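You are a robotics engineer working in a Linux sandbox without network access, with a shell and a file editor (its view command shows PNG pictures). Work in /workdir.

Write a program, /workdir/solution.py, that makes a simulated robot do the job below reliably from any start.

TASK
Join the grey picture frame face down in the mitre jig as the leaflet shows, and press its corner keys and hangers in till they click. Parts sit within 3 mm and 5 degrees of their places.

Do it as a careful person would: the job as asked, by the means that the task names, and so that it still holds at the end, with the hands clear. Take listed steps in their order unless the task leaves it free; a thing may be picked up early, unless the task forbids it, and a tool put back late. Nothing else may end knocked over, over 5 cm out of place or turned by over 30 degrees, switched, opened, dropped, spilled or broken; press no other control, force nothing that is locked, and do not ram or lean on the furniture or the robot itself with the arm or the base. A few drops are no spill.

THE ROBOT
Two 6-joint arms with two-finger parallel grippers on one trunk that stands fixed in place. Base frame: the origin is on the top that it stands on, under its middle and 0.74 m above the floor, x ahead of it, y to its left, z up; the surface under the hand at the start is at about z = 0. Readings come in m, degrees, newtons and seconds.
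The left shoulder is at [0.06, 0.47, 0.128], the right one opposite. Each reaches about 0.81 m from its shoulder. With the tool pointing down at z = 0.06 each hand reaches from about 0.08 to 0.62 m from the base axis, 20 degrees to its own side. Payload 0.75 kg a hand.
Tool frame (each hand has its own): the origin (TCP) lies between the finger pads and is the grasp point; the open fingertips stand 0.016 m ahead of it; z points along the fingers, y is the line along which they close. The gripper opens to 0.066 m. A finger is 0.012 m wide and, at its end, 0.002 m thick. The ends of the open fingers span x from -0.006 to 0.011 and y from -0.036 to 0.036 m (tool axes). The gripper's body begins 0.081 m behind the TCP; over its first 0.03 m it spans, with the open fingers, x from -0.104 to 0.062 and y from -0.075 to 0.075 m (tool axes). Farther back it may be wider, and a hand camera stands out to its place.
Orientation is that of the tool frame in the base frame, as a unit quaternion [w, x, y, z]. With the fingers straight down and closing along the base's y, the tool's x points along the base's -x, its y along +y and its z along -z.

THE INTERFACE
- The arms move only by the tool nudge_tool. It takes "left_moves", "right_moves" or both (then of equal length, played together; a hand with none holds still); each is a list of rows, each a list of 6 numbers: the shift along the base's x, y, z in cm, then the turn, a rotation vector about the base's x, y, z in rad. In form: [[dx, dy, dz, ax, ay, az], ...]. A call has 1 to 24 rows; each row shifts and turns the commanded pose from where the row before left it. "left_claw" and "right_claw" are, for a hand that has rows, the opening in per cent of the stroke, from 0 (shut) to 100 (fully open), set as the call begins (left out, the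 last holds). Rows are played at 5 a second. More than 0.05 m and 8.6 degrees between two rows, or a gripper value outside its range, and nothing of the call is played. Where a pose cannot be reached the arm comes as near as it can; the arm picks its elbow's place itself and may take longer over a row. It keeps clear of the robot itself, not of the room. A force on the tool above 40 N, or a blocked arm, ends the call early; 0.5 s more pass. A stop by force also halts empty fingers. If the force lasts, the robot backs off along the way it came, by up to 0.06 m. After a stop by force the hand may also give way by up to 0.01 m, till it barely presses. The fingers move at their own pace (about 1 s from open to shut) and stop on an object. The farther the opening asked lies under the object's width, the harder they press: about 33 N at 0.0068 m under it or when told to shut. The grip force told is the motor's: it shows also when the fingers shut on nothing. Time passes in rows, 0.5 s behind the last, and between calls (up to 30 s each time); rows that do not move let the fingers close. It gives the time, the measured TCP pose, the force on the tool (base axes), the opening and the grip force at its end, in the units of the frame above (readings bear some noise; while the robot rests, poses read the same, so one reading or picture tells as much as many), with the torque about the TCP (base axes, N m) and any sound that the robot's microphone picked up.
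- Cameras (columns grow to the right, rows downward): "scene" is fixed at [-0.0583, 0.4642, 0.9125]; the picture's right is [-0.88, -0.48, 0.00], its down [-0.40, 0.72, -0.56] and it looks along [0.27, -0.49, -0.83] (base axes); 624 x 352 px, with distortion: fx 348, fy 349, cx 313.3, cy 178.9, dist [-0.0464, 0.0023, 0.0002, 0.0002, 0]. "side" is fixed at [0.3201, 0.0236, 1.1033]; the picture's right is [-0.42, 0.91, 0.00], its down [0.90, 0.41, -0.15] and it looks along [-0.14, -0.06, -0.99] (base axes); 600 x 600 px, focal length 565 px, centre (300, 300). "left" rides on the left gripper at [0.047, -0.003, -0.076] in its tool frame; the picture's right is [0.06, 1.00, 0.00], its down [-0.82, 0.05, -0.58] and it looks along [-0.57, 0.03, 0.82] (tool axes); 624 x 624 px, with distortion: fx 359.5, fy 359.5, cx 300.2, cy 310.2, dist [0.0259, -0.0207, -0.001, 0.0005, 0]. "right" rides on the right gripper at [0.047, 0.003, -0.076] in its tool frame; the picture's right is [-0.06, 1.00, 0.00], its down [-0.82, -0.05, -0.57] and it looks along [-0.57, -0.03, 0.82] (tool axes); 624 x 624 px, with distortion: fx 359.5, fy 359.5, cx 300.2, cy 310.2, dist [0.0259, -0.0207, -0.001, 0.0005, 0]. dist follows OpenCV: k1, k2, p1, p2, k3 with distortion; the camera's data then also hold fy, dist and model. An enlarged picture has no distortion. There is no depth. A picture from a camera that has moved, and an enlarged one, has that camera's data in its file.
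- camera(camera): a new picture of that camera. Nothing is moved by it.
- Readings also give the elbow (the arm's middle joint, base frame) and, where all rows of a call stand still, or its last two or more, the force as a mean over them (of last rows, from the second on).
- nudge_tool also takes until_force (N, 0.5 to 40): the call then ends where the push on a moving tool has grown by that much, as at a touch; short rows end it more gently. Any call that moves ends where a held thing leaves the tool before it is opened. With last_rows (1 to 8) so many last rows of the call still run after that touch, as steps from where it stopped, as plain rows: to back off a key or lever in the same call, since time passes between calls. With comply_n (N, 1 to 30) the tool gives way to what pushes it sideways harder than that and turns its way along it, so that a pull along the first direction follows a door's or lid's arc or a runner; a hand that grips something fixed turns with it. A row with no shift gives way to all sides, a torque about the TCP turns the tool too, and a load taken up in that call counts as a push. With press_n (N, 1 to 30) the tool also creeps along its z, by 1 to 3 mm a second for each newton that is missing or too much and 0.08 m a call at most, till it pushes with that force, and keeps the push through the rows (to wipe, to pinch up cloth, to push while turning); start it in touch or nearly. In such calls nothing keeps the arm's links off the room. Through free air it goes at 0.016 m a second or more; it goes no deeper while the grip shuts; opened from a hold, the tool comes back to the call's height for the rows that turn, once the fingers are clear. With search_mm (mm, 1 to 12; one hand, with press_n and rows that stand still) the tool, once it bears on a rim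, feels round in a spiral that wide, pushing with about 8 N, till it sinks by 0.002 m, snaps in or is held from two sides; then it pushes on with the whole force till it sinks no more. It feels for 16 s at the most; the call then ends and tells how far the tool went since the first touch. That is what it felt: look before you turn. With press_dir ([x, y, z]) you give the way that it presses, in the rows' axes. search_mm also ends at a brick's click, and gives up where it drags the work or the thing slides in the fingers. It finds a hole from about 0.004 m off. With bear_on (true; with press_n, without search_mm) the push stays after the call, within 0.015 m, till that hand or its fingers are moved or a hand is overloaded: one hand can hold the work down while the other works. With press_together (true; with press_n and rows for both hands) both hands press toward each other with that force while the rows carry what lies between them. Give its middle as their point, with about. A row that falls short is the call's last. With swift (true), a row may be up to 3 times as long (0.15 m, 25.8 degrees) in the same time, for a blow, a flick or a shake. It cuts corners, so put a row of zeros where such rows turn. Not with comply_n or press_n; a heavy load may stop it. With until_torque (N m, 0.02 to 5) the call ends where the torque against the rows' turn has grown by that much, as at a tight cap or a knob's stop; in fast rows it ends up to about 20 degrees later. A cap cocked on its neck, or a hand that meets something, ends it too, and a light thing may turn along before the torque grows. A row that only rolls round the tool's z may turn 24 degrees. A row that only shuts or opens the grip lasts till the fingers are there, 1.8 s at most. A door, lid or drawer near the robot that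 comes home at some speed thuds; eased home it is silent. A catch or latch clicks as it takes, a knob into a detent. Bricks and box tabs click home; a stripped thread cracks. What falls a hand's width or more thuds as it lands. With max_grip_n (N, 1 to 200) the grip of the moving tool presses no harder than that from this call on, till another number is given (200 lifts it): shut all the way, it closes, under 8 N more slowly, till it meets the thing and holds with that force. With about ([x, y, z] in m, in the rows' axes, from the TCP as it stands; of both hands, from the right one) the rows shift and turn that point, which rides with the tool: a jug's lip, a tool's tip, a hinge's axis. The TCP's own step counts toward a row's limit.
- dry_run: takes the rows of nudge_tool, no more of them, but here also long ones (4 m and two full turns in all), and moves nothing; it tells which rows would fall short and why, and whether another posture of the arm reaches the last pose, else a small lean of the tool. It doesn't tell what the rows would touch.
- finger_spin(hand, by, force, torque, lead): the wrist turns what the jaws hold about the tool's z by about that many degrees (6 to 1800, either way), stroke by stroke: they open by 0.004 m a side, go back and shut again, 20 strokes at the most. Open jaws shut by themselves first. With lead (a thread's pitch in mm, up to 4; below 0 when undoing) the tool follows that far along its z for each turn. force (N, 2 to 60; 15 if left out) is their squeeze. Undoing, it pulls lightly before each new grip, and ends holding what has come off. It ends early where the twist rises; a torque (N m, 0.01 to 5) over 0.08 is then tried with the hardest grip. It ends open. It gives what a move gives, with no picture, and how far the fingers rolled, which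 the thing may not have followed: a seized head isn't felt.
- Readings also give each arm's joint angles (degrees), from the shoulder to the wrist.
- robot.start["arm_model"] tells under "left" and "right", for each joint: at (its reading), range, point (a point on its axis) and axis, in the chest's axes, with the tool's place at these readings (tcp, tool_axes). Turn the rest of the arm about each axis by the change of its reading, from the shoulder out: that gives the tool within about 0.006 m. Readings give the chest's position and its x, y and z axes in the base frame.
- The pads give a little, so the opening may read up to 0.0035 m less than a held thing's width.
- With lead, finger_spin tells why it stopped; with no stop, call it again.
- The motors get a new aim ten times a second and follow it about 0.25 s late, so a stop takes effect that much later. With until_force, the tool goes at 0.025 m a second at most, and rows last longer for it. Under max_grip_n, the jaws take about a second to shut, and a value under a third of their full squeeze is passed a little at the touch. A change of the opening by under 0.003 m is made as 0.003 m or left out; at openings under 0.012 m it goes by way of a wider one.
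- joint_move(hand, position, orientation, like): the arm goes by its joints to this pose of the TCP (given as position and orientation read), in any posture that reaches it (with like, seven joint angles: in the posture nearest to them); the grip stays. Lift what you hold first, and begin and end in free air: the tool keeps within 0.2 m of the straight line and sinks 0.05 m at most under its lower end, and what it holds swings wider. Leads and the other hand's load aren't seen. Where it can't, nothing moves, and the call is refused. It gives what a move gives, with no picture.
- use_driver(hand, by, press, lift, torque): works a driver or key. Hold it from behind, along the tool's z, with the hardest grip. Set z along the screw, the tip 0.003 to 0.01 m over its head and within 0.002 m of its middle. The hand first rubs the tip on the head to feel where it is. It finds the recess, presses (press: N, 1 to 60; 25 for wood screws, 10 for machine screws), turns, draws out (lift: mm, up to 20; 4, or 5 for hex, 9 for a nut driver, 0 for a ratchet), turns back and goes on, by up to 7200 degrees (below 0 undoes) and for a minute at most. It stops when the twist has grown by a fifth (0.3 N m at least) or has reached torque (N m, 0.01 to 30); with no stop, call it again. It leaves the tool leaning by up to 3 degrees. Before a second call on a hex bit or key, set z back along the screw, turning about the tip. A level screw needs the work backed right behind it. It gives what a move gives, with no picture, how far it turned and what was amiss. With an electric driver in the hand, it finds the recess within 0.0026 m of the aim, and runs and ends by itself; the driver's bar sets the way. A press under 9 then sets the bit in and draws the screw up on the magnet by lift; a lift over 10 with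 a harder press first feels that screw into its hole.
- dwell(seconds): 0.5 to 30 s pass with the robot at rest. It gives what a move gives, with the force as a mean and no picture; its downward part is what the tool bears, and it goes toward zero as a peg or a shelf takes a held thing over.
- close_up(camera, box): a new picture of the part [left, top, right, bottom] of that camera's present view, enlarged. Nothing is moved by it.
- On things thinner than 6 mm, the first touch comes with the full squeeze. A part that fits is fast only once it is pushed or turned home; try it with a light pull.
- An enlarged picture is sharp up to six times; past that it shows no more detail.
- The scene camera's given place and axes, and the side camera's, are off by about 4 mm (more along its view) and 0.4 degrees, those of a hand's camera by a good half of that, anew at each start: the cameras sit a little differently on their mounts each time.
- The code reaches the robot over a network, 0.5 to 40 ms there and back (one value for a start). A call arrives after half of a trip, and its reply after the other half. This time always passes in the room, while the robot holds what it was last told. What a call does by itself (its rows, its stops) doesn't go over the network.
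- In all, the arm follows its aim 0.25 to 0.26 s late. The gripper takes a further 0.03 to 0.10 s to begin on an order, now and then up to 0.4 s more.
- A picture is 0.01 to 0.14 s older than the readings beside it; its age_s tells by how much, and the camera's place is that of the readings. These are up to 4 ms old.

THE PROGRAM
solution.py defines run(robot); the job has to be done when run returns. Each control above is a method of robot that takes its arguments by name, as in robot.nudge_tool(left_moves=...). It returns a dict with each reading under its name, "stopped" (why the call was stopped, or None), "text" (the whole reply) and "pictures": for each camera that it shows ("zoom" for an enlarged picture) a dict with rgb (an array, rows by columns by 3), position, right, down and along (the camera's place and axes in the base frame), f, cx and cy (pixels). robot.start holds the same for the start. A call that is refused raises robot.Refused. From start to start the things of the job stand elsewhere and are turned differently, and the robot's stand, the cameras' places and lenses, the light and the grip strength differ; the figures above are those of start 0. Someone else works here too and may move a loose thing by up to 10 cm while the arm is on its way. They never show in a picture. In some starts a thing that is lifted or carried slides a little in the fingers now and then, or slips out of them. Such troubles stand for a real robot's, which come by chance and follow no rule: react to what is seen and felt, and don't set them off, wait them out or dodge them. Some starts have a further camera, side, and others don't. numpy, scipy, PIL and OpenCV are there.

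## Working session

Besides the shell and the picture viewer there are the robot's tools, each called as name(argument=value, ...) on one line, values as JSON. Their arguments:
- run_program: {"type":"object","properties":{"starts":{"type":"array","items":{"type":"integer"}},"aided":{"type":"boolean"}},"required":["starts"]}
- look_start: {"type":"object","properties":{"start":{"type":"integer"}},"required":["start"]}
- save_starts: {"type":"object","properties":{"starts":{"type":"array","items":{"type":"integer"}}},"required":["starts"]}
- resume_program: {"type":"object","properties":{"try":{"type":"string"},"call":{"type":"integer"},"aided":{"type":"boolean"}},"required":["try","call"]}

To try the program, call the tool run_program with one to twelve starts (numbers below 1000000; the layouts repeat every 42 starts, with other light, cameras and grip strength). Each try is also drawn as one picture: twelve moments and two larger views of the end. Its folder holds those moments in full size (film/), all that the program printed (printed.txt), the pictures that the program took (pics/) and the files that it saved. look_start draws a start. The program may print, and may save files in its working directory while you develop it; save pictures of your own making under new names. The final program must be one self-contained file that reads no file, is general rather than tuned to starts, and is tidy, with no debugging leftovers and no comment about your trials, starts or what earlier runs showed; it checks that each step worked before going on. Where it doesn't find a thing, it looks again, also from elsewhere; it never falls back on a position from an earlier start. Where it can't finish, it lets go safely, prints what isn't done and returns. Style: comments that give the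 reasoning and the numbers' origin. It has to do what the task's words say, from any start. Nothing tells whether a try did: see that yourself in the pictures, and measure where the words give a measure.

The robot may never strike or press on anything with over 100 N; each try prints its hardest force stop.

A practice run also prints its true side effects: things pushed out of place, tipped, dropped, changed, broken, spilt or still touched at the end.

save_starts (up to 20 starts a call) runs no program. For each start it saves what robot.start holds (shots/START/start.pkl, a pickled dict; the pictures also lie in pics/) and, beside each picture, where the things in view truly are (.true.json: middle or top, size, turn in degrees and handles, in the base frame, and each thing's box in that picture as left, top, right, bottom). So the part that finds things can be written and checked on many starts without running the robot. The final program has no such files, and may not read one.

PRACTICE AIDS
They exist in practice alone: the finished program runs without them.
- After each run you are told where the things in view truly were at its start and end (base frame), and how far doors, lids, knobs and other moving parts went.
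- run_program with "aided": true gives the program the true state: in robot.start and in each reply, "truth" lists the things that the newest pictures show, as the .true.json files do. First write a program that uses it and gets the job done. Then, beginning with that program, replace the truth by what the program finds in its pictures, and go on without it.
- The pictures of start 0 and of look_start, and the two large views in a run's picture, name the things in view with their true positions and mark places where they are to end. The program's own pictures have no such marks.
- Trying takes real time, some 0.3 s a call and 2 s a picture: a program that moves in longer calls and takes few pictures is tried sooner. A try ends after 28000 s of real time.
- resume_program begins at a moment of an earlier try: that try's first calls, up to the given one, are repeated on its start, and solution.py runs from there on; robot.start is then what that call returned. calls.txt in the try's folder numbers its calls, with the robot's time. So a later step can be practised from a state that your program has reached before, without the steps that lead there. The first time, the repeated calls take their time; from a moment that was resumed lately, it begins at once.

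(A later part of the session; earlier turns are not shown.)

run_program(starts=[122,123,124,125,126,127])

```text
start 122: the program ran to its end; ended at 678 s after 408 calls; force stops 0; side effects: none; picture: runs/057_start122/film.png
truly, at the start (base frame, m): plain long moulding middle [0.304, 0.243, 0.016], turned 6.0 degrees; plain short moulding middle [0.291, 0.362, 0.016], turned 6.0 degrees; drilled long moulding middle [0.297, 0.302, 0.016], turned 6.0 degrees; drilled short moulding middle [0.31, 0.183, 0.016], turned 6.0 degrees; corner key middle [0.195, -0.199, 0.012], turned -175.0 degrees; corner key middle [0.382, -0.277, 0.015], turned 10.0 degrees; corner key middle [0.264, -0.206, 0.012], turned 5.0 degrees; corner key middle [0.248, -0.41, 0.012], turned -162.0 degrees; bridge hanger middle [0.213, -0.292, 0.011], turned 142.0 degrees; bridge hanger middle [0.432, -0.389, 0.01], turned 52.0 degrees; mitre jig middle [0.29, -0.03, 0.014], turned -90.0 degrees; fittings board middle [0.31, -0.31, 0.009], turned -90.0 degrees; joining leaflet middle [0.573, -0.073, 0.133], turned -94.0 degrees; moulding board middle [0.301, 0.273, 0.003], turned -84.0 degrees
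truly, at the end (base frame, m): plain long moulding middle [0.214, -0.03, 0.024], turned -90.0 degrees; plain short moulding middle [0.29, -0.136, 0.024], turned 0.0 degrees; drilled long moulding middle [0.366, -0.03, 0.024], turned 90.0 degrees; drilled short moulding middle [0.29, 0.076, 0.024], turned -180.0 degrees; corner key middle [0.356, 0.066, 0.034], turned -179.0 degrees; corner key middle [0.223, 0.066, 0.034], turned -89.0 degrees; corner key middle [0.357, -0.127, 0.034], turned 89.0 degrees; corner key middle [0.224, -0.127, 0.034], turned 0.0 degrees; bridge hanger middle [0.369, -0.03, 0.035], turned 91.0 degrees; bridge hanger middle [0.29, 0.079, 0.035], turned 2.0 degrees; fittings board middle [0.31, -0.31, 0.009], turned -90.0 degrees; moulding board middle [0.301, 0.273, 0.003], turned -84.0 degrees; lantern plinth middle [0.548, -0.475, 0.012], turned -85.0 degrees
Setback: the corner key does not lie as it seemed
The frame is joined; all keys and hangers are in.

start 123: the program ran to its end; ended at 738 s after 417 calls; force stops 0; side effects: none; picture: runs/057_start123/film.png
truly, at the start (base frame, m): plain long moulding middle [0.303, 0.356, 0.016], turned -7.0 degrees; plain short moulding middle [0.387, 0.489, 0.016], turned -7.0 degrees; drilled long moulding middle [0.31, 0.415, 0.016], turned -7.0 degrees; drilled short moulding middle [0.295, 0.296, 0.016], turned -7.0 degrees; corner key middle [0.182, -0.171, 0.009], turned 168.0 degrees; corner key middle [0.439, -0.22, 0.009], turned -79.0 degrees; corner key middle [0.254, -0.294, 0.015], turned -178.0 degrees; corner key middle [0.353, -0.239, 0.016], turned -31.0 degrees; bridge hanger middle [0.317, -0.114, 0.011], turned -3.0 degrees; bridge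 hanger middle [0.398, -0.115, 0.011], turned -166.0 degrees; mitre jig middle [0.29, 0.07, 0.014], turned -90.0 degrees; fittings board middle [0.31, -0.21, 0.009], turned -90.0 degrees; joining leaflet middle [0.573, 0.095, 0.133], turned -91.0 degrees; moulding board middle [0.306, 0.386, 0.003], turned -97.0 degrees; lantern plinth middle [0.568, -0.378, 0.012], turned -89.0 degrees
truly, at the end (base frame, m): plain long moulding middle [0.214, 0.07, 0.024], turned -90.0 degrees; plain short moulding middle [0.29, -0.036, 0.024], turned 0.0 degrees; drilled long moulding middle [0.366, 0.069, 0.024], turned 90.0 degrees; drilled short moulding middle [0.29, 0.175, 0.024], turned 180.0 degrees; corner key middle [0.223, 0.166, 0.035], turned -91.0 degrees; corner key middle [0.357, -0.027, 0.034], turned 90.0 degrees; corner key middle [0.357, 0.166, 0.034], turned 180.0 degrees; corner key middle [0.224, -0.027, 0.035], turned 0.0 degrees; bridge hanger middle [0.29, 0.178, 0.035], turned 0.0 degrees; bridge hanger middle [0.369, 0.069, 0.035], turned 90.0 degrees; moulding board middle [0.306, 0.386, 0.003], turned -97.0 degrees; fittings board middle [0.308, -0.21, 0.009], turned -90.0 degrees; lantern plinth middle [0.568, -0.378, 0.012], turned -89.0 degrees
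Setback: the fingers did not close on the hanger
Setback: the fingers did not close on the hanger
The frame is joined; all keys and hangers are in.

start 124: the program ran to its end; ended at 668 s after 381 calls; force stops 0; side effects: none; picture: runs/057_start124/film.png
truly, at the start (base frame, m): plain long moulding middle [0.309, 0.352, 0.016], turned -1.0 degrees; plain short moulding middle [0.372, 0.494, 0.016], turned 156.0 degrees; drilled long moulding middle [0.311, 0.412, 0.016], turned -1.0 degrees; drilled short moulding middle [0.308, 0.292, 0.016], turned -1.0 degrees; corner key middle [0.252, -0.33, 0.009], turned -82.0 degrees; corner key middle [0.238, -0.247, 0.017], turned -90.0 degrees; corner key middle [0.275, -0.198, 0.015], turned 88.0 degrees; corner key middle [0.405, -0.321, 0.012], turned -78.0 degrees; bridge hanger middle [0.311, -0.095, 0.005], turned -2.0 degrees; bridge hanger middle [0.213, -0.185, 0.011], turned -46.0 degrees; mitre jig middle [0.29, 0.07, 0.014], turned -90.0 degrees; joining leaflet middle [0.58, 0.124, 0.133], turned -89.0 degrees; moulding board middle [0.31, 0.382, 0.003], turned -91.0 degrees; fittings board middle [0.31, -0.21, 0.009], turned -90.0 degrees
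truly, at the end (base frame, m): plain long moulding middle [0.214, 0.07, 0.024], turned -90.0 degrees; plain short moulding middle [0.291, -0.036, 0.024], turned 0.0 degrees; drilled long moulding middle [0.366, 0.07, 0.024], turned 90.0 degrees; drilled short moulding middle [0.289, 0.176, 0.024], turned -180.0 degrees; corner key middle [0.356, 0.167, 0.034], turned 179.0 degrees; corner key middle [0.357, -0.027, 0.035], turned 91.0 degrees; corner key middle [0.223, 0.167, 0.034], turned -91.0 degrees; corner key middle [0.224, -0.027, 0.035], turned 1.0 degrees; bridge hanger middle [0.289, 0.179, 0.035], turned -1.0 degrees; bridge hanger middle [0.369, 0.07, 0.035], turned 91.0 degrees; moulding board middle [0.31, 0.382, 0.003], turned -91.0 degrees; fittings board middle [0.309, -0.211, 0.009], turned -90.0 degrees; lantern plinth middle [0.595, -0.369, 0.012], turned -97.0 degrees
The frame is joined; all keys and hangers are in.

start 125: the program ran to its end; ended at 667 s after 401 calls; force stops 0; side effects: none; picture: runs/057_start125/film.png
truly, at the start (base frame, m): plain long moulding middle [0.306, 0.236, 0.016], turned -4.0 degrees; plain short moulding middle [0.259, 0.403, 0.015], turned -163.0 degrees; drilled long moulding middle [0.31, 0.296, 0.016], turned -4.0 degrees; drilled short moulding middle [0.302, 0.177, 0.016], turned -4.0 degrees; corner key middle [0.363, -0.32, 0.015], turned 120.0 degrees; corner key middle [0.221, -0.257, 0.015], turned 142.0 degrees; corner key middle [0.361, -0.219, 0.015], turned -162.0 degrees; corner key middle [0.423, -0.414, 0.009], turned -87.0 degrees; bridge hanger middle [0.317, -0.393, 0.011], turned -72.0 degrees; bridge hanger middle [0.362, -0.412, 0.009], turned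 53.0 degrees; mitre jig middle [0.29, -0.03, 0.014], turned -90.0 degrees; fittings board middle [0.324, -0.303, 0.009], turned -95.0 degrees; joining leaflet middle [0.578, -0.03, 0.133], turned -90.0 degrees; moulding board middle [0.308, 0.266, 0.003], turned -94.0 degrees; lantern plinth middle [0.597, -0.534, 0.012], turned -82.0 degrees
truly, at the end (base frame, m): plain long moulding middle [0.214, -0.031, 0.024], turned -90.0 degrees; plain short moulding middle [0.291, -0.136, 0.024], turned 0.0 degrees; drilled long moulding middle [0.367, -0.03, 0.024], turned 90.0 degrees; drilled short moulding middle [0.291, 0.075, 0.024], turned 180.0 degrees; corner key middle [0.224, -0.127, 0.035], turned 0.0 degrees; corner key middle [0.357, -0.127, 0.035], turned 91.0 degrees; corner key middle [0.357, 0.066, 0.034], turned -179.0 degrees; corner key middle [0.223, 0.066, 0.035], turned -91.0 degrees; bridge hanger middle [0.291, 0.078, 0.035], turned 0.0 degrees; bridge hanger middle [0.37, -0.03, 0.035], turned 91.0 degrees; fittings board middle [0.323, -0.303, 0.009], turned -95.0 degrees; moulding board middle [0.308, 0.266, 0.003], turned -94.0 degrees; lantern plinth middle [0.597, -0.534, 0.012], turned -82.0 degrees
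Setback: the hanger is not where it was
The frame is joined; all keys and hangers are in.

start 126: the program ran to its end; ended at 735 s after 434 calls; force stops 0; side effects: none; picture: runs/057_start126/film.png
truly, at the start (base frame, m): plain long moulding middle [0.297, 0.246, 0.016], turned -4.0 degrees; plain short moulding middle [0.306, 0.366, 0.016], turned -4.0 degrees; drilled long moulding middle [0.302, 0.306, 0.016], turned -4.0 degrees; drilled short moulding middle [0.293, 0.186, 0.016], turned -4.0 degrees; corner key middle [0.242, -0.395, 0.015], turned 167.0 degrees; corner key middle [0.445, -0.232, 0.009], turned -101.0 degrees; corner key middle [0.3, -0.234, 0.017], turned 79.0 degrees; corner key middle [0.407, -0.399, 0.012], turned 143.0 degrees; bridge hanger middle [0.11, -0.221, 0.005], turned -110.0 degrees; bridge hanger middle [0.325, -0.394, 0.011], turned 27.0 degrees; mitre jig middle [0.29, -0.03, 0.014], turned -90.0 degrees; joining leaflet middle [0.585, -0.044, 0.133], turned -90.0 degrees; fittings board middle [0.31, -0.31, 0.009], turned -90.0 degrees; moulding board middle [0.3, 0.276, 0.003], turned -94.0 degrees
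truly, at the end (base frame, m): plain long moulding middle [0.214, -0.03, 0.024], turned -90.0 degrees; plain short moulding middle [0.29, -0.136, 0.024], turned 0.0 degrees; drilled long moulding middle [0.367, -0.03, 0.024], turned 90.0 degrees; drilled short moulding middle [0.29, 0.076, 0.024], turned 180.0 degrees; corner key middle [0.356, 0.066, 0.034], turned -179.0 degrees; corner key middle [0.223, 0.067, 0.034], turned -91.0 degrees; corner key middle [0.357, -0.127, 0.034], turned 91.0 degrees; corner key middle [0.224, -0.126, 0.034], turned 1.0 degrees; bridge hanger middle [0.37, -0.03, 0.035], turned 91.0 degrees; bridge hanger middle [0.29, 0.079, 0.035], turned -179.0 degrees; fittings board middle [0.31, -0.31, 0.009], turned -90.0 degrees; moulding board middle [0.299, 0.276, 0.003], turned -94.0 degrees; lantern plinth middle [0.577, -0.508, 0.012], turned -77.0 degrees
Setback: the far hanger is not in its holes
Setback: the far hanger is not in its holes
Setback: the hanger is not where it was
The frame is joined; all keys and hangers are in.

start 127: the program ran to its end; ended at 670 s after 366 calls; force stops 0; side effects: none; picture: runs/057_start127/film.png
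truly, at the start (base frame, m): plain long moulding middle [0.315, 0.367, 0.016], turned 6.0 degrees; plain short moulding middle [0.361, 0.503, 0.016], turned -159.0 degrees; drilled long moulding middle [0.309, 0.427, 0.016], turned 6.0 degrees; drilled short moulding middle [0.321, 0.307, 0.016], turned 6.0 degrees; corner key middle [0.27, -0.334, 0.009], turned 106.0 degrees; corner key middle [0.182, -0.123, 0.012], turned -108.0 degrees; corner key middle [0.256, -0.227, 0.017], turned 180.0 degrees; corner key middle [0.361, -0.331, 0.009], turned 140.0 degrees; bridge hanger middle [0.349, -0.21, 0.011], turned 103.0 degrees; bridge hanger middle [0.427, -0.314, 0.007], turned 83.0 degrees; fittings board middle [0.31, -0.21, 0.009], turned -90.0 degrees; mitre jig middle [0.29, 0.07, 0.014], turned -90.0 degrees; joining leaflet middle [0.563, 0.024, 0.133], turned -87.0 degrees; moulding board middle [0.312, 0.397, 0.003], turned -84.0 degrees; lantern plinth middle [0.564, -0.382, 0.012], turned -64.0 degrees
truly, at the end (base frame, m): plain long moulding middle [0.214, 0.069, 0.024], turned -90.0 degrees; plain short moulding middle [0.29, -0.036, 0.024], turned 0.0 degrees; drilled long moulding middle [0.366, 0.07, 0.024], turned 90.0 degrees; drilled short moulding middle [0.289, 0.176, 0.024], turned -180.0 degrees; corner key middle [0.356, 0.166, 0.035], turned 180.0 degrees; corner key middle [0.223, 0.166, 0.034], turned -90.0 degrees; corner key middle [0.224, -0.027, 0.034], turned 0.0 degrees; corner key middle [0.357, -0.027, 0.034], turned 91.0 degrees; bridge hanger middle [0.289, 0.179, 0.035], turned 1.0 degrees; bridge hanger middle [0.369, 0.07, 0.035], turned 90.0 degrees; moulding board middle [0.312, 0.397, 0.003], turned -84.0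 degrees; fittings board middle [0.31, -0.21, 0.009], turned -90.0 degrees; lantern plinth middle [0.564, -0.382, 0.012], turned -64.0 degrees
Setback: the left arm was stopped in row 5 (left hand): the held thing left the tool; the commanded pose is now the measured one
The frame is joined; all keys and hangers are in.
```

```bash
cd /workdir; cmp solution.py dev/final_057.py && echo same
```

```text
same
```

run_program(starts=[128,129,130,131,132,133])

```text
start 128: the program ran to its end; ended at 672 s after 376 calls; force stops 0; side effects: none; picture: runs/058_start128/film.png
truly, at the start (base frame, m): plain long moulding middle [0.32, 0.345, 0.016], turned 0.0 degrees; plain short moulding middle [0.33, 0.5, 0.016], turned 151.0 degrees; drilled long moulding middle [0.32, 0.405, 0.016], turned 0.0 degrees; drilled short moulding middle [0.371, 0.262, 0.016], turned -4.0 degrees; corner key middle [0.221, -0.328, 0.009], turned 179.0 degrees; corner key middle [0.235, -0.243, 0.017], turned -86.0 degrees; corner key middle [0.308, -0.143, 0.017], turned -86.0 degrees; corner key middle [0.387, -0.269, 0.018], turned 130.0 degrees; bridge hanger middle [0.423, -0.128, 0.009], turned -16.0 degrees; bridge hanger middle [0.376, -0.197, 0.011], turned 18.0 degrees; fittings board middle [0.305, -0.201, 0.009], turned -86.0 degrees; mitre jig middle [0.29, 0.07, 0.014], turned -90.0 degrees; joining leaflet middle [0.581, 0.072, 0.133], turned -89.0 degrees; moulding board middle [0.32, 0.375, 0.003], turned -90.0 degrees; lantern plinth middle [0.562, -0.404, 0.012], turned -101.0 degrees
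truly, at the end (base frame, m): plain long moulding middle [0.214, 0.07, 0.024], turned -90.0 degrees; plain short moulding middle [0.29, -0.036, 0.024], turned 0.0 degrees; drilled long moulding middle [0.366, 0.07, 0.024], turned 90.0 degrees; drilled short moulding middle [0.289, 0.177, 0.024], turned 180.0 degrees; corner key middle [0.356, 0.167, 0.035], turned 179.0 degrees; corner key middle [0.223, 0.167, 0.034], turned -91.0 degrees; corner key middle [0.224, -0.027, 0.035], turned 1.0 degrees; corner key middle [0.356, -0.026, 0.034], turned 90.0 degrees; bridge hanger middle [0.289, 0.18, 0.035], turned 179.0 degrees; bridge hanger middle [0.369, 0.07, 0.035], turned 90.0 degrees; moulding board middle [0.32, 0.375, 0.003], turned -90.0 degrees; lantern plinth middle [0.562, -0.404, 0.012], turned -101.0 degrees; fittings board middle [0.303, -0.202, 0.009], turned -86.0 degrees
Setback: the moulding is not where it was
Setback: the far hanger is not in its holes
The frame is joined; all keys and hangers are in.

start 129: the program ran to its end; ended at 615 s after 387 calls; force stops 0; side effects: none; picture: runs/058_start129/film.png
truly, at the start (base frame, m): plain long moulding middle [0.411, 0.206, 0.016], turned -172.0 degrees; plain short moulding middle [0.344, 0.361, 0.016], turned 16.0 degrees; drilled long moulding middle [0.289, 0.27, 0.016], turned 11.0 degrees; drilled short moulding middle [0.366, 0.14, 0.016], turned 6.0 degrees; corner key middle [0.202, -0.342, 0.017], turned 157.0 degrees; corner key middle [0.252, -0.448, 0.015], turned -130.0 degrees; corner key middle [0.317, -0.293, 0.017], turned 24.0 degrees; corner key middle [0.432, -0.291, 0.009], turned -161.0 degrees; bridge hanger middle [0.353, -0.425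, 0.011], turned -104.0 degrees; bridge hanger middle [0.41, -0.36, 0.011], turned -71.0 degrees; mitre jig middle [0.29, -0.08, 0.014], turned -90.0 degrees; fittings board middle [0.304, -0.372, 0.009], turned -84.0 degrees; joining leaflet middle [0.575, -0.08, 0.133], turned -90.0 degrees; moulding board middle [0.295, 0.24, 0.003], turned -79.0 degrees; lantern plinth middle [0.54, -0.531, 0.012], turned -62.0 degrees
truly, at the end (base frame, m): plain long moulding middle [0.214, -0.08, 0.024], turned -90.0 degrees; plain short moulding middle [0.29, -0.186, 0.024], turned 0.0 degrees; drilled long moulding middle [0.367, -0.081, 0.024], turned 90.0 degrees; drilled short moulding middle [0.291, 0.025, 0.024], turned 180.0 degrees; corner key middle [0.224, -0.177, 0.035], turned 1.0 degrees; corner key middle [0.357, 0.016, 0.034], turned -179.0 degrees; corner key middle [0.357, -0.177, 0.034], turned 89.0 degrees; corner key middle [0.224, 0.016, 0.035], turned -91.0 degrees; bridge hanger middle [0.37, -0.081, 0.035], turned 91.0 degrees; bridge hanger middle [0.291, 0.028, 0.035], turned 0.0 degrees; fittings board middle [0.301, -0.378, 0.009], turned -83.0 degrees; lantern plinth middle [0.54, -0.531, 0.012], turned -62.0 degrees; moulding board middle [0.295, 0.24, 0.003], turned -79.0 degrees
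Setback: the corner key is not where it was
The frame is joined; all keys and hangers are in.

start 130: the program ran to its end; ended at 711 s after 431 calls; force stops 0; side effects: none; picture: runs/058_start130/film.png
truly, at the start (base frame, m): plain long moulding middle [0.289, 0.227, 0.016], turned 0.0 degrees; plain short moulding middle [0.264, 0.414, 0.01], turned 0.0 degrees; drilled long moulding middle [0.289, 0.287, 0.016], turned 0.0 degrees; drilled short moulding middle [0.289, 0.167, 0.016], turned 0.0 degrees; corner key middle [0.182, -0.267, 0.009], turned 40.0 degrees; corner key middle [0.425, -0.341, 0.015], turned 104.0 degrees; corner key middle [0.331, -0.245, 0.017], turned -93.0 degrees; corner key middle [0.216, -0.394, 0.012], turned 80.0 degrees; bridge hanger middle [0.357, -0.41, 0.009], turned 151.0 degrees; bridge hanger middle [0.314, -0.398, 0.009], turned -68.0 degrees; mitre jig middle [0.29, -0.03, 0.014], turned -90.0 degrees; joining leaflet middle [0.562, 0.052, 0.133], turned -90.0 degrees; fittings board middle [0.321, -0.302, 0.009], turned -93.0 degrees; moulding board middle [0.289, 0.257, 0.003], turned -90.0 degrees; lantern plinth middle [0.588, -0.493, 0.012], turned -70.0 degrees
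truly, at the end (base frame, m): plain long moulding middle [0.214, -0.031, 0.024], turned -90.0 degrees; plain short moulding middle [0.29, -0.136, 0.024], turned 0.0 degrees; drilled long moulding middle [0.367, -0.031, 0.024], turned 90.0 degrees; drilled short moulding middle [0.291, 0.076, 0.024], turned -180.0 degrees; corner key middle [0.357, -0.127, 0.034], turned 90.0 degrees; corner key middle [0.357, 0.066, 0.034], turned 179.0 degrees; corner key middle [0.224, -0.127, 0.034], turned -1.0 degrees; corner key middle [0.224, 0.066, 0.034], turned -90.0 degrees; bridge hanger middle [0.37, -0.031, 0.035], turned 90.0 degrees; bridge hanger middle [0.291, 0.079, 0.035], turned 0.0 degrees; fittings board middle [0.32, -0.304, 0.009], turned -93.0 degrees; moulding board middle [0.289, 0.257, 0.003], turned -90.0 degrees; lantern plinth middle [0.588, -0.493, 0.012], turned -70.0 degrees
Setback: the right arm can't reach that pose
Setback: the left hanger does not find its holes
Setback: the left hanger is not in its holes
The frame is joined; all keys and hangers are in.

start 131: the program ran to its end; ended at 1539 s after 820 calls; force stops 10, the hardest at 48 N; side effects: none; picture: runs/058_start131/film.png
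truly, at the start (base frame, m): plain long moulding middle [0.251, 0.19, 0.016], turned 178.0 degrees; plain short moulding middle [0.322, 0.33, 0.016], turned 1.0 degrees; drilled long moulding middle [0.324, 0.27, 0.016], turned 1.0 degrees; drilled short moulding middle [0.289, 0.133, 0.016], turned -5.0 degrees; corner key middle [0.286, -0.465, 0.009], turned -142.0 degrees; corner key middle [0.37, -0.476, 0.012], turned -61.0 degrees; corner key middle [0.212, -0.413, 0.017], turned 174.0 degrees; corner key middle [0.439, -0.382, 0.009], turned -9.0 degrees; bridge hanger middle [0.405, -0.262, 0.011], turned -57.0 degrees; bridge hanger middle [0.248, -0.351, 0.011], turned -171.0 degrees; moulding board middle [0.325, 0.24, 0.003], turned -89.0 degrees; fittings board middle [0.31, -0.36, 0.009], turned -90.0 degrees; mitre jig middle [0.29, -0.08, 0.014], turned -90.0 degrees; joining leaflet middle [0.587, -0.098, 0.133], turned -90.0 degrees
truly, at the end (base frame, m): plain long moulding middle [0.214, -0.079, 0.024], turned -90.0 degrees; plain short moulding middle [0.282, -0.126, 0.024], turned -59.0 degrees; drilled long moulding middle [0.366, -0.08, 0.024], turned 90.0 degrees; drilled short moulding middle [0.29, 0.026, 0.024], turned 180.0 degrees; corner key middle [0.357, -0.176, 0.034], turned 90.0 degrees; corner key middle [0.357, 0.017, 0.035], turned 179.0 degrees; corner key middle [0.225, -0.175, 0.033], turned 4.0 degrees; corner key middle [0.224, 0.017, 0.035], turned -90.0 degrees; bridge hanger middle [0.29, 0.029, 0.035], turned 180.0 degrees; bridge hanger middle [0.369, -0.08, 0.035], turned 90.0 degrees; fittings board middle [0.31, -0.36, 0.009], turned -90.0 degrees; moulding board middle [0.325, 0.24, 0.003], turned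 -89.0 degrees; lantern plinth middle [0.57, -0.553, 0.012], turned -112.0 degrees
Setback: the moulding is not where it was
Setback: the near right corner key is not in its holes
Setback: the right arm was stopped in row 3 (right hand): the force on the tool passed its limit at 40 N (the readings are from after the stop); the commanded pose is now the measured one
Setback: the right arm was stopped in row 3 (right hand): the force on the tool passed its limit at 40 N (the readings are from after the stop); the commanded pose is now the measured one
Setback: the right arm was stopped in row 2 (right hand): the force on the tool passed its limit at 48 N (the readings are from after the stop); the commanded pose is now the measured one
Setback: the right arm was stopped in row 3 (right hand): the force on the tool passed its limit at 42 N (the readings are from after the stop); the commanded pose is now the measured one
Setback: the right arm was stopped in row 3 (right hand): the force on the tool passed its limit at 40 N (the readings are from after the stop); the commanded pose is now the measured one
Setback: the right arm was stopped in row 3 (right hand): the force on the tool passed its limit at 45 N (the readings are from after the stop); the commanded pose is now the measured one
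Setback: the corner key does not get down to where it is to lie
Setback: the near right corner key is not in its holes
Setback: the corner key is not where it was
Setback: no hand can take the corner key as it lies
Setback: the corner key is not where it was
Setback: no hand can take the corner key as it lies
Setback: no hand can take the corner key as it lies
Setback: the corner key is not where it was
Setback: the corner key is not where it was
Setback: no hand can take the corner key as it lies
Setback: the corner key is not where it was
Setback: no hand can take the corner key as it lies
Setback: the corner key is not where it was
Setback: the right arm was stopped in row 3 (right hand): the force on the tool passed its limit at 44 N (the readings are from after the stop); the commanded pose is now the measured one
Setback: the right arm was stopped in row 3 (right hand): the force on the tool passed its limit at 43 N (the readings are from after the stop); the commanded pose is now the measured one
Setback: the hanger does not get down to where it is to lie
The frame is joined; all keys and hangers are in.

start 132: the program ran to its end; ended at 654 s after 384 calls; force stops 0; side effects: none; picture: runs/058_start132/film.png
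truly, at the start (base frame, m): plain long moulding middle [0.305, 0.263, 0.016], turned -7.0 degrees; plain short moulding middle [0.324, 0.408, 0.016], turned -3.0 degrees; drilled long moulding middle [0.312, 0.322, 0.016], turned -7.0 degrees; drilled short moulding middle [0.298, 0.203, 0.016], turned -7.0 degrees; corner key middle [0.449, -0.237, 0.009], turned 46.0 degrees; corner key middle [0.403, -0.42, 0.012], turned -46.0 degrees; corner key middle [0.238, -0.303, 0.016], turned -82.0 degrees; corner key middle [0.393, -0.31, 0.015], turned -115.0 degrees; bridge hanger middle [0.323, -0.204, 0.009], turned -25.0 degrees; bridge hanger middle [0.254, -0.41, 0.009], turned -47.0 degrees; mitre jig middle [0.29, -0.03, 0.014], turned -90.0 degrees; fittings board middle [0.31, -0.31, 0.009], turned -90.0 degrees; joining leaflet middle [0.575, -0.03, 0.133], turned -90.0 degrees; moulding board middle [0.309, 0.292, 0.003], turned -97.0 degrees; lantern plinth middle [0.561, -0.534, 0.012], turned -98.0 degrees
truly, at the end (base frame, m): plain long moulding middle [0.214, -0.03, 0.024], turned -90.0 degrees; plain short moulding middle [0.29, -0.136, 0.024], turned 0.0 degrees; drilled long moulding middle [0.366, -0.03, 0.024], turned 90.0 degrees; drilled short moulding middle [0.289, 0.075, 0.024], turned 180.0 degrees; corner key middle [0.357, -0.127, 0.034], turned 91.0 degrees; corner key middle [0.224, -0.126, 0.034], turned 0.0 degrees; corner key middle [0.223, 0.066, 0.034], turned -91.0 degrees; corner key middle [0.356, 0.066, 0.034], turned -179.0 degrees; bridge hanger middle [0.369, -0.03, 0.035], turned 91.0 degrees; bridge hanger middle [0.289, 0.078, 0.035], turned 1.0 degrees; fittings board middle [0.31, -0.311, 0.009], turned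 -90.0 degrees; moulding board middle [0.309, 0.292, 0.003], turned -97.0 degrees; lantern plinth middle [0.561, -0.534, 0.012], turned -98.0 degrees
Setback: the hanger is not where it was
Setback: the right arm can't reach that pose
The frame is joined; all keys and hangers are in.

start 133: the program ran to its end; ended at 583 s after 355 calls; force stops 0; side effects: none; picture: runs/058_start133/film.png
truly, at the start (base frame, m): plain long moulding middle [0.315, 0.176, 0.016], turned 0.0 degrees; plain short moulding middle [0.283, 0.323, 0.016], turned 17.0 degrees; drilled long moulding middle [0.315, 0.236, 0.016], turned 0.0 degrees; drilled short moulding middle [0.315, 0.116, 0.016], turned 0.0 degrees; corner key middle [0.182, -0.271, 0.009], turned 117.0 degrees; corner key middle [0.429, -0.467, 0.009], turned -113.0 degrees; corner key middle [0.306, -0.307, 0.017], turned -92.0 degrees; corner key middle [0.429, -0.311, 0.009], turned -88.0 degrees; bridge hanger middle [0.379, -0.313, 0.018], turned -92.0 degrees; bridge hanger middle [0.42, -0.406, 0.009], turned -11.0 degrees; mitre jig middle [0.29, -0.08, 0.014], turned -90.0 degrees; joining leaflet middle [0.569, -0.034, 0.133], turned -92.0 degrees; moulding board middle [0.315, 0.206, 0.003], turned -90.0 degrees; fittings board middle [0.296, -0.364, 0.009], turned -92.0 degrees
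truly, at the end (base frame, m): plain long moulding middle [0.214, -0.079, 0.024], turned -90.0 degrees; plain short moulding middle [0.29, -0.186, 0.024], turned 0.0 degrees; drilled long moulding middle [0.367, -0.079, 0.024], turned 90.0 degrees; drilled short moulding middle [0.291, 0.026, 0.024], turned -180.0 degrees; corner key middle [0.224, 0.017, 0.034], turned -90.0 degrees; corner key middle [0.357, 0.017, 0.034], turned -179.0 degrees; corner key middle [0.357, -0.176, 0.034], turned 91.0 degrees; corner key middle [0.224, -0.176, 0.034], turned 0.0 degrees; bridge hanger middle [0.37, -0.079, 0.035], turned -90.0 degrees; bridge hanger middle [0.291, 0.029, 0.035], turned -180.0 degrees; fittings board middle [0.295, -0.365, 0.009], turned -92.0 degrees; lantern plinth middle [0.554, -0.557, 0.012], turned -67.0 degrees; moulding board middle [0.315, 0.206, 0.003], turned -90.0 degrees
The frame is joined; all keys and hangers are in.
```

```bash
cd /workdir; cmp solution.py dev/final_057.py && echo same; ls runs/058_start131 runs/058_start131/film; ls runs/058_start131/pics | wc -l; ls runs/058_start131/pics | grep png | tr '\n' ' ' | cut -c1-1500; sed -n 1,5p runs/058_start131/calls.txt | cut -c1-300
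```

```text
same
runs/058_start131:
calls.txt
film
film.png
pics
printed.txt
solution.py

runs/058_start131/film:
00_0s.png
01_66s.png
02_122s.png
03_173s.png
04_249s.png
05_362s.png
06_558s.png
07_761s.png
08_941s.png
09_1104s.png
10_1360s.png
11_1539s.png
446
000_left.png 000_right.png 000_scene.png 000_side.png 004_left.png 006_left.png 009_left.png 011_left.png 015_right.png 018_right.png 020_right.png 023_right.png 027_left.png 029_left.png 035_left.png 038_left.png 042_left.png 047_left.png 052_left.png 057_left.png 061_left.png 067_left.png 070_left.png 073_left.png 078_left.png 083_left.png 087_left.png 090_left.png 096_left.png 101_left.png 103_left.png 107_left.png 112_left.png 115_left.png 118_left.png 120_left.png 123_left.png 125_left.png 130_left.png 133_left.png 139_left.png 144_right.png 146_right.png 152_right.png 156_right.png 158_right.png 164_right.png 168_right.png 171_right.png 175_right.png 180_right.png 185_right.png 189_right.png 198_right.png 202_right.png 204_right.png 206_right.png 214_right.png 218_right.png 220_right.png 225_right.png 229_right.png 231_right.png 234_right.png 241_right.png 244_right.png 248_right.png 255_right.png 257_right.png 262_right.png 269_right.png 271_right.png 275_right.png 281_right.png 288_right.png 292_right.png 294_right.png 300_right.png 304_right.png 308_right.png 315_right.png 317_right.png 320_right.png 323_right.png 330_right.png 333_right.png 337_right.png 342_right.png 345_right.png 349_right.png 355_right.png 357_right.png 361_right.png 367_right.png 369_right.png 373_right.png 379_right.png 385_right.png 388_right.png 390_right.png 395_right.png 398_right.png 403_right.png 408_right.png 410_right.png 413_right.png 418_right.png 421_right.png 426_right.png 433_right
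1 2.9 s nudge_tool
2 7.0 s nudge_tool
3 7.1 s camera
4 9.6 s nudge_tool
5 9.6 s camera
```

View /workdir/runs/058_start131/film.png

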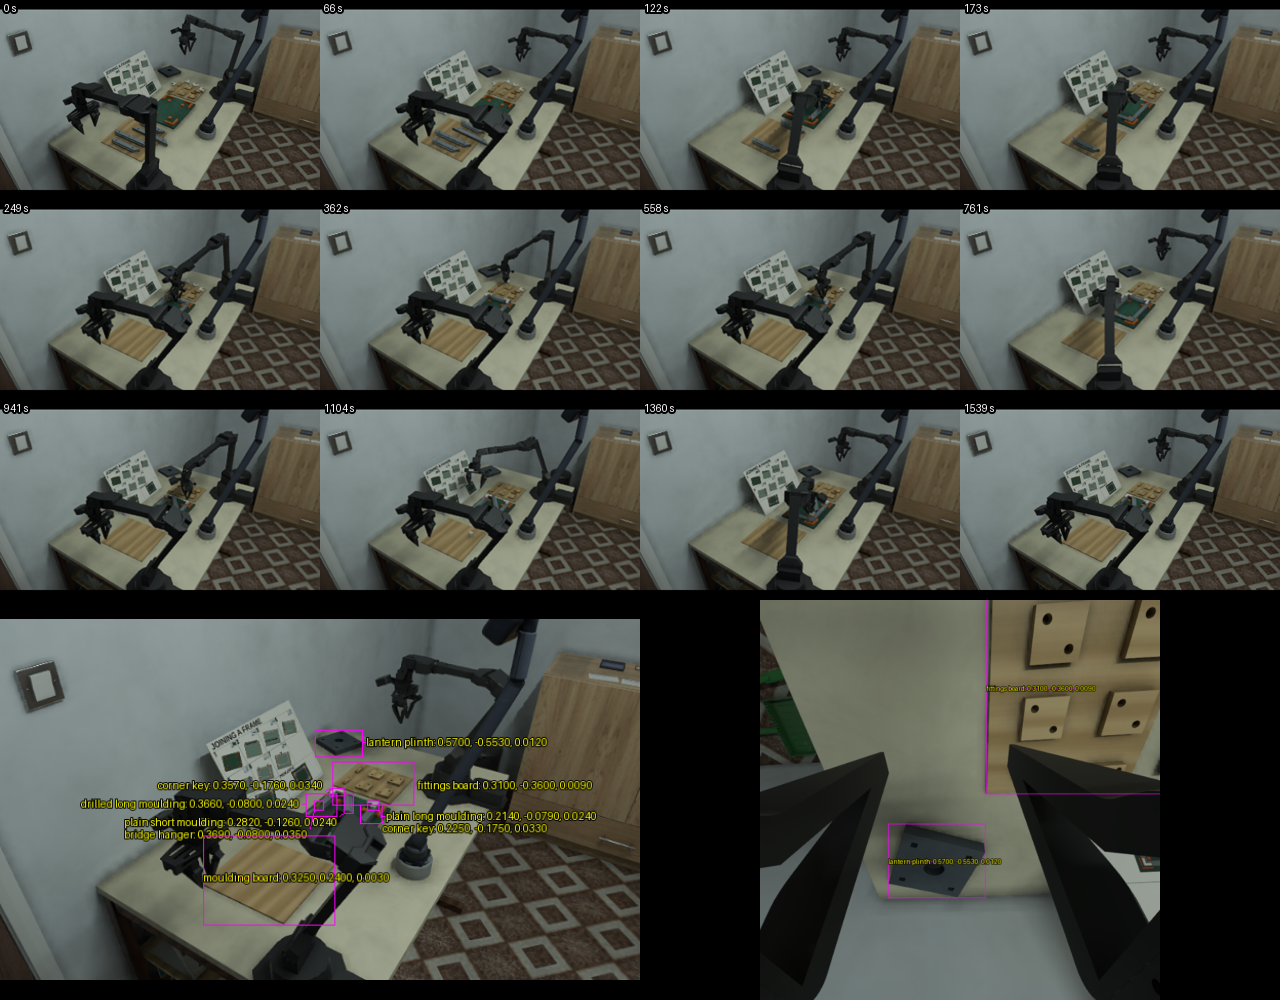

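```bash
cd /workdir; cat > dev/mm.py <<'E'
import sys,glob,cv2,numpy as np
d='/workdir/runs/'+sys.argv[1]+'/pics/'; lo,hi=int(sys.argv[2]),int(sys.argv[3]); out=sys.argv[4]
fs=[f for f in sorted(glob.glob(d+'*.png')) if lo<=int(f.split('/')[-1][:3])<=hi]
ims=[]
for f in fs:
    im=cv2.resize(np.clip(cv2.imread(f)*1.3,0,255).astype('u1'),(330,330),interpolation=cv2.INTER_AREA); cv2.putText(im,f.split('/')[-1][:-4],(4,16),0,0.55,(0,255,255),1); ims.append(im)
while len(ims)%5: ims.append(ims[0]*0)
cv2.imwrite(out,np.vstack([np.hstack(ims[i:i+5]) for i in range(0,len(ims),5)]))
E
python dev/mm.py 058_start131 144 218 dev/m.png; python dev/mm.py 058_start131 220 300 dev/m2.png
```

```text
(no output)
```

View /workdir/dev/m.png

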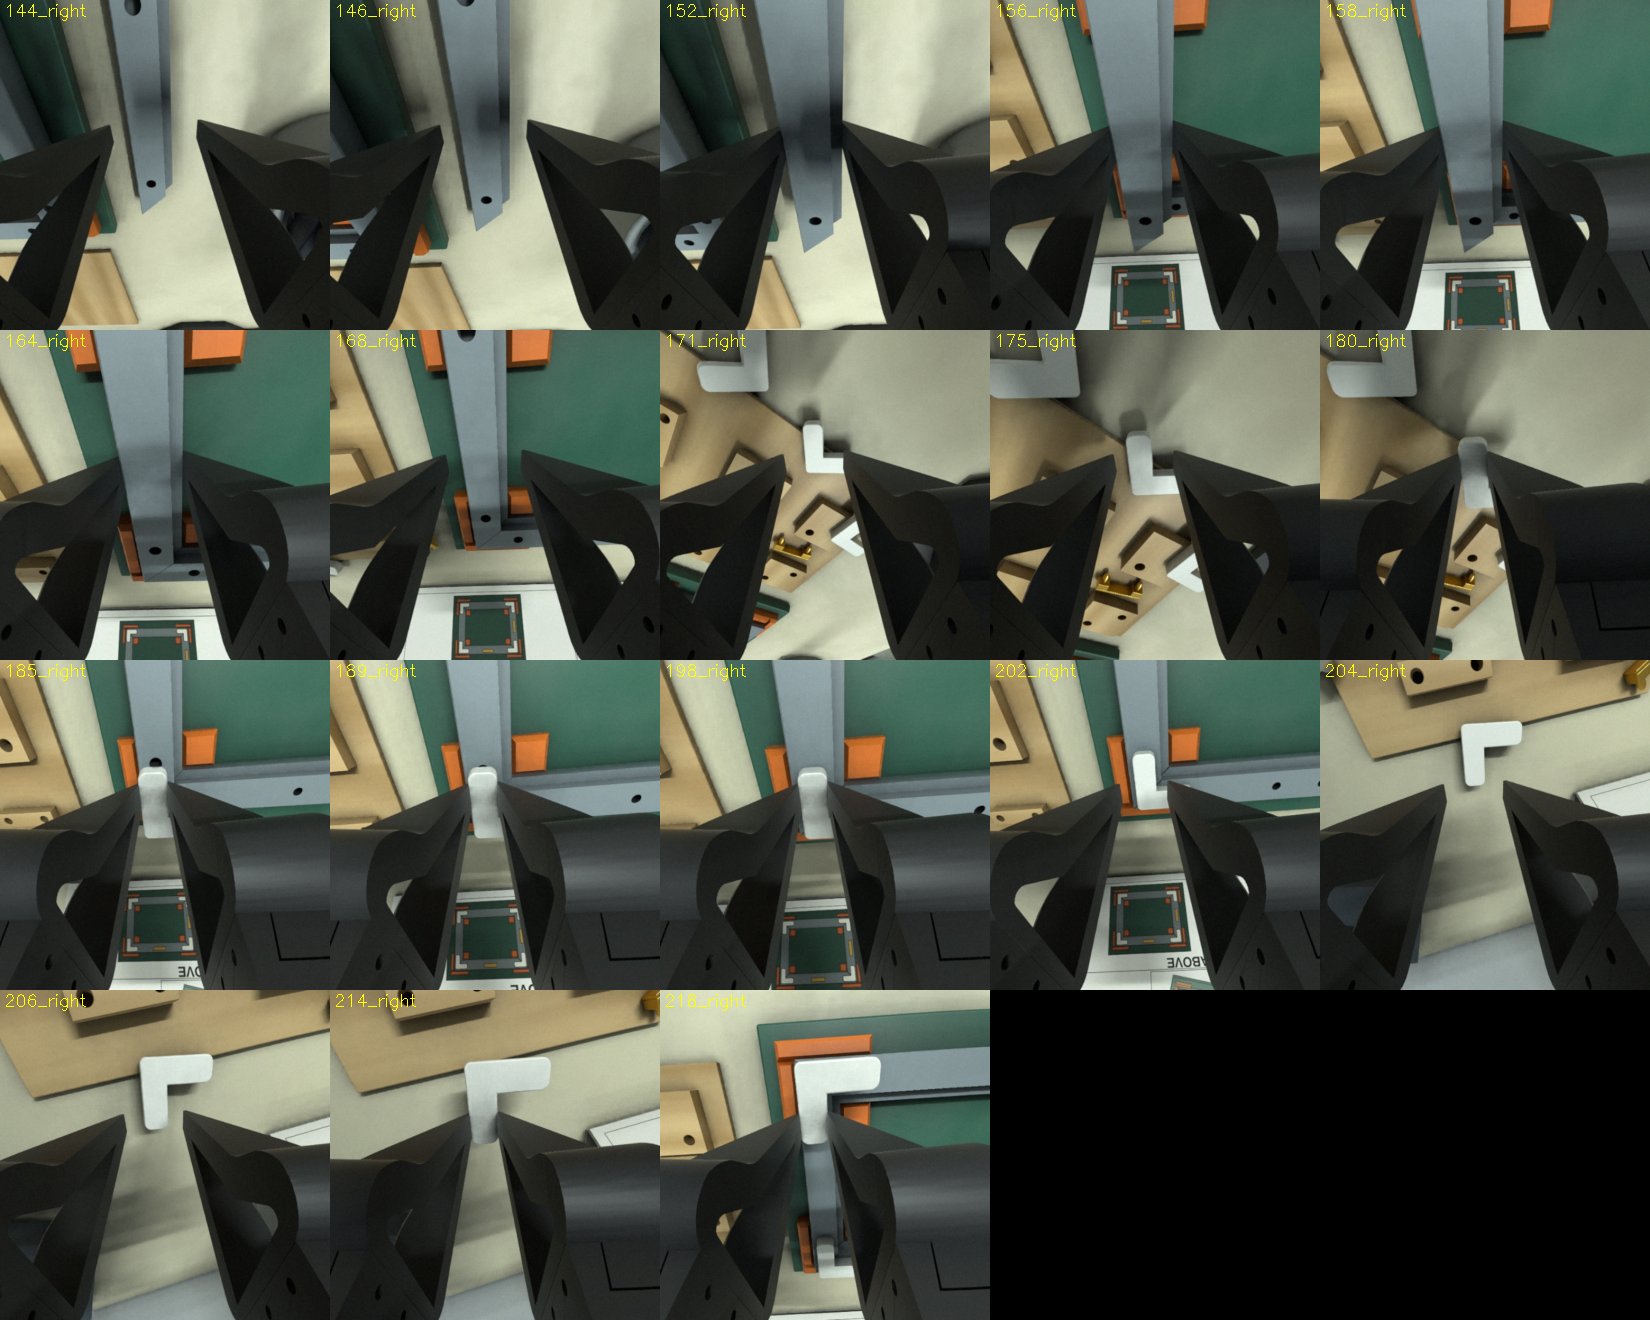

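View /workdir/dev/m2.png

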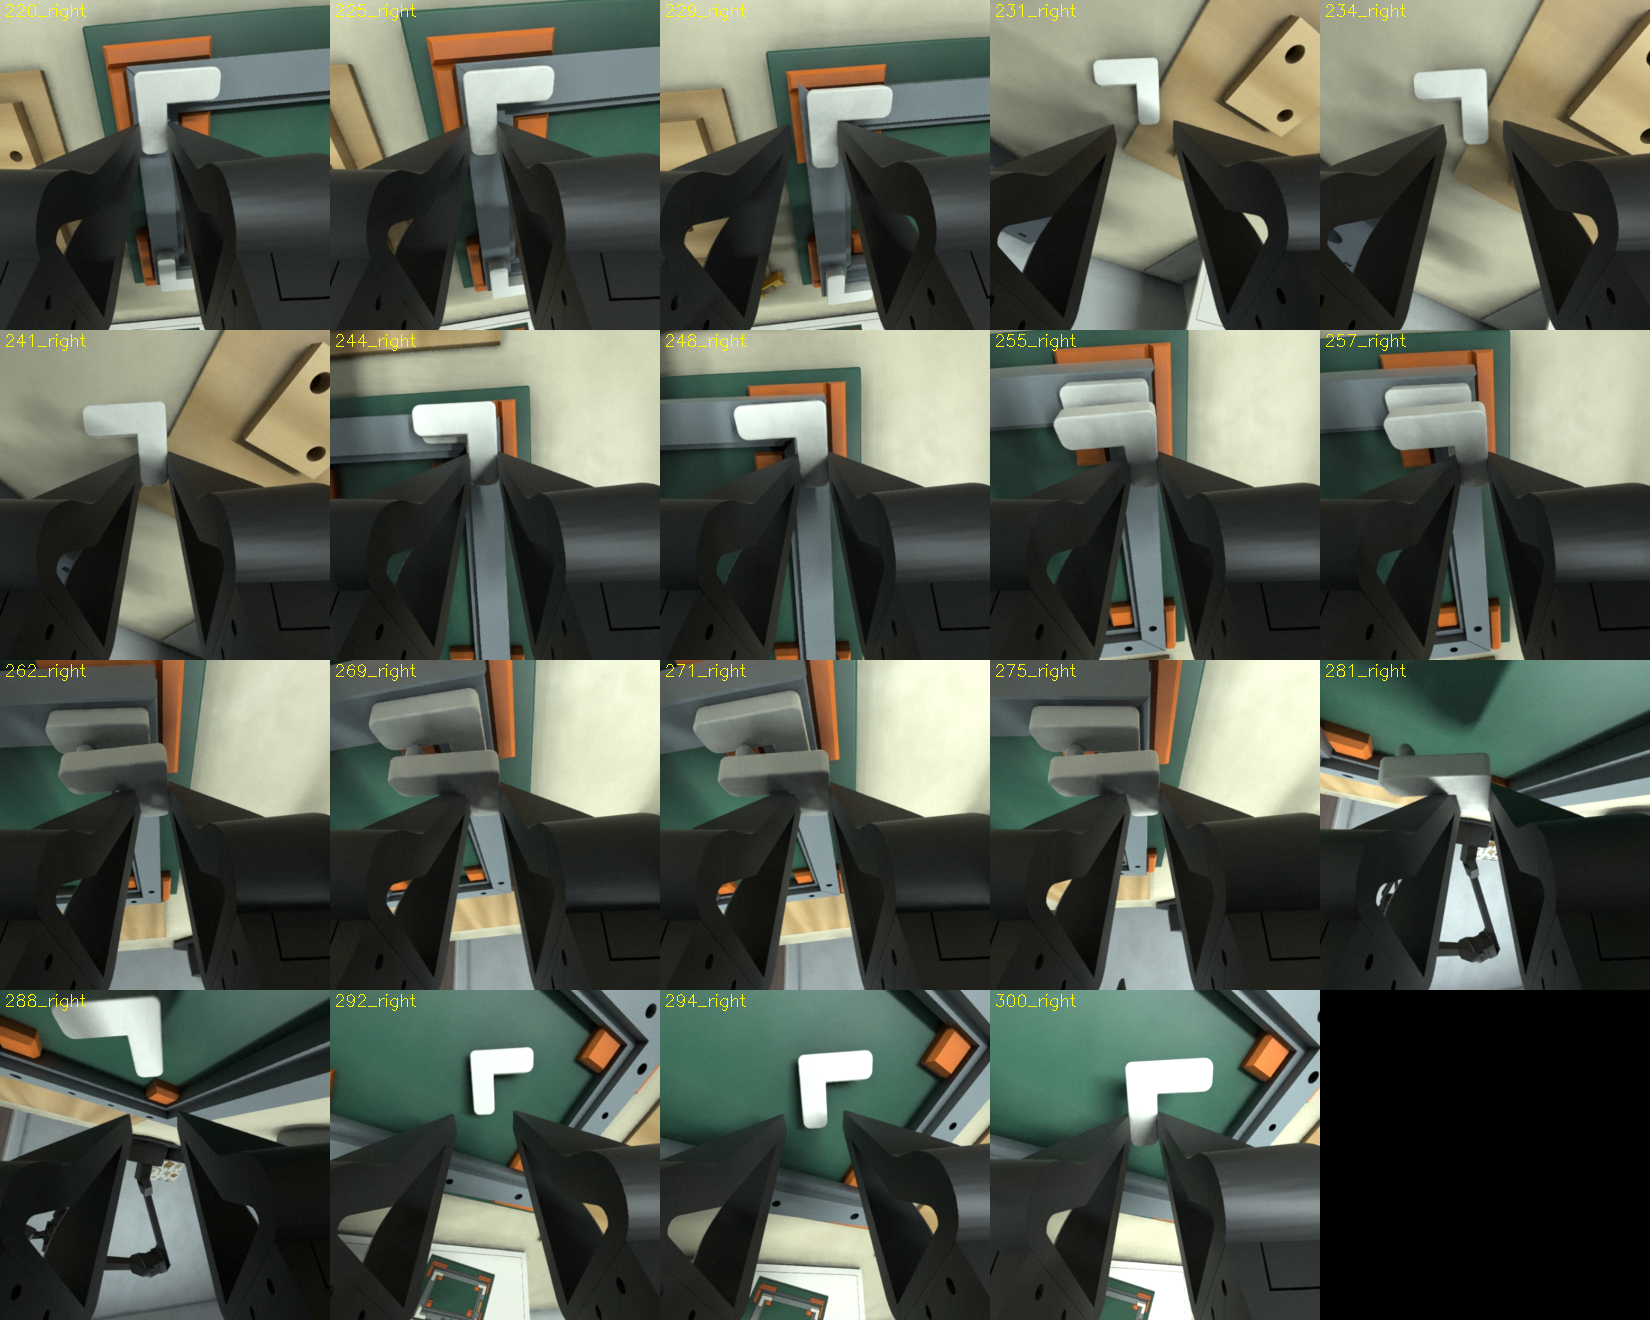

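```bash
cd /workdir; python dev/mm.py 058_start131 304 390 dev/m.png; python dev/mm.py 058_start131 395 480 dev/m2.png; sed -n 218,232p runs/058_start131/calls.txt | cut -c1-200
```

```text
218 379.1 s nudge_tool
219 380.2 s nudge_tool
220 381.4 s nudge_tool
221 398.1 s nudge_tool
222 398.1 s camera
223 400.0 s nudge_tool
224 400.0 s camera
225 402.2 s nudge_tool
226 403.3 s nudge_tool
227 404.5 s nudge_tool
228 404.5 s camera
229 406.3 s nudge_tool
230 407.5 s nudge_tool
231 408.6 s nudge_tool
232 409.8 s nudge_tool
```

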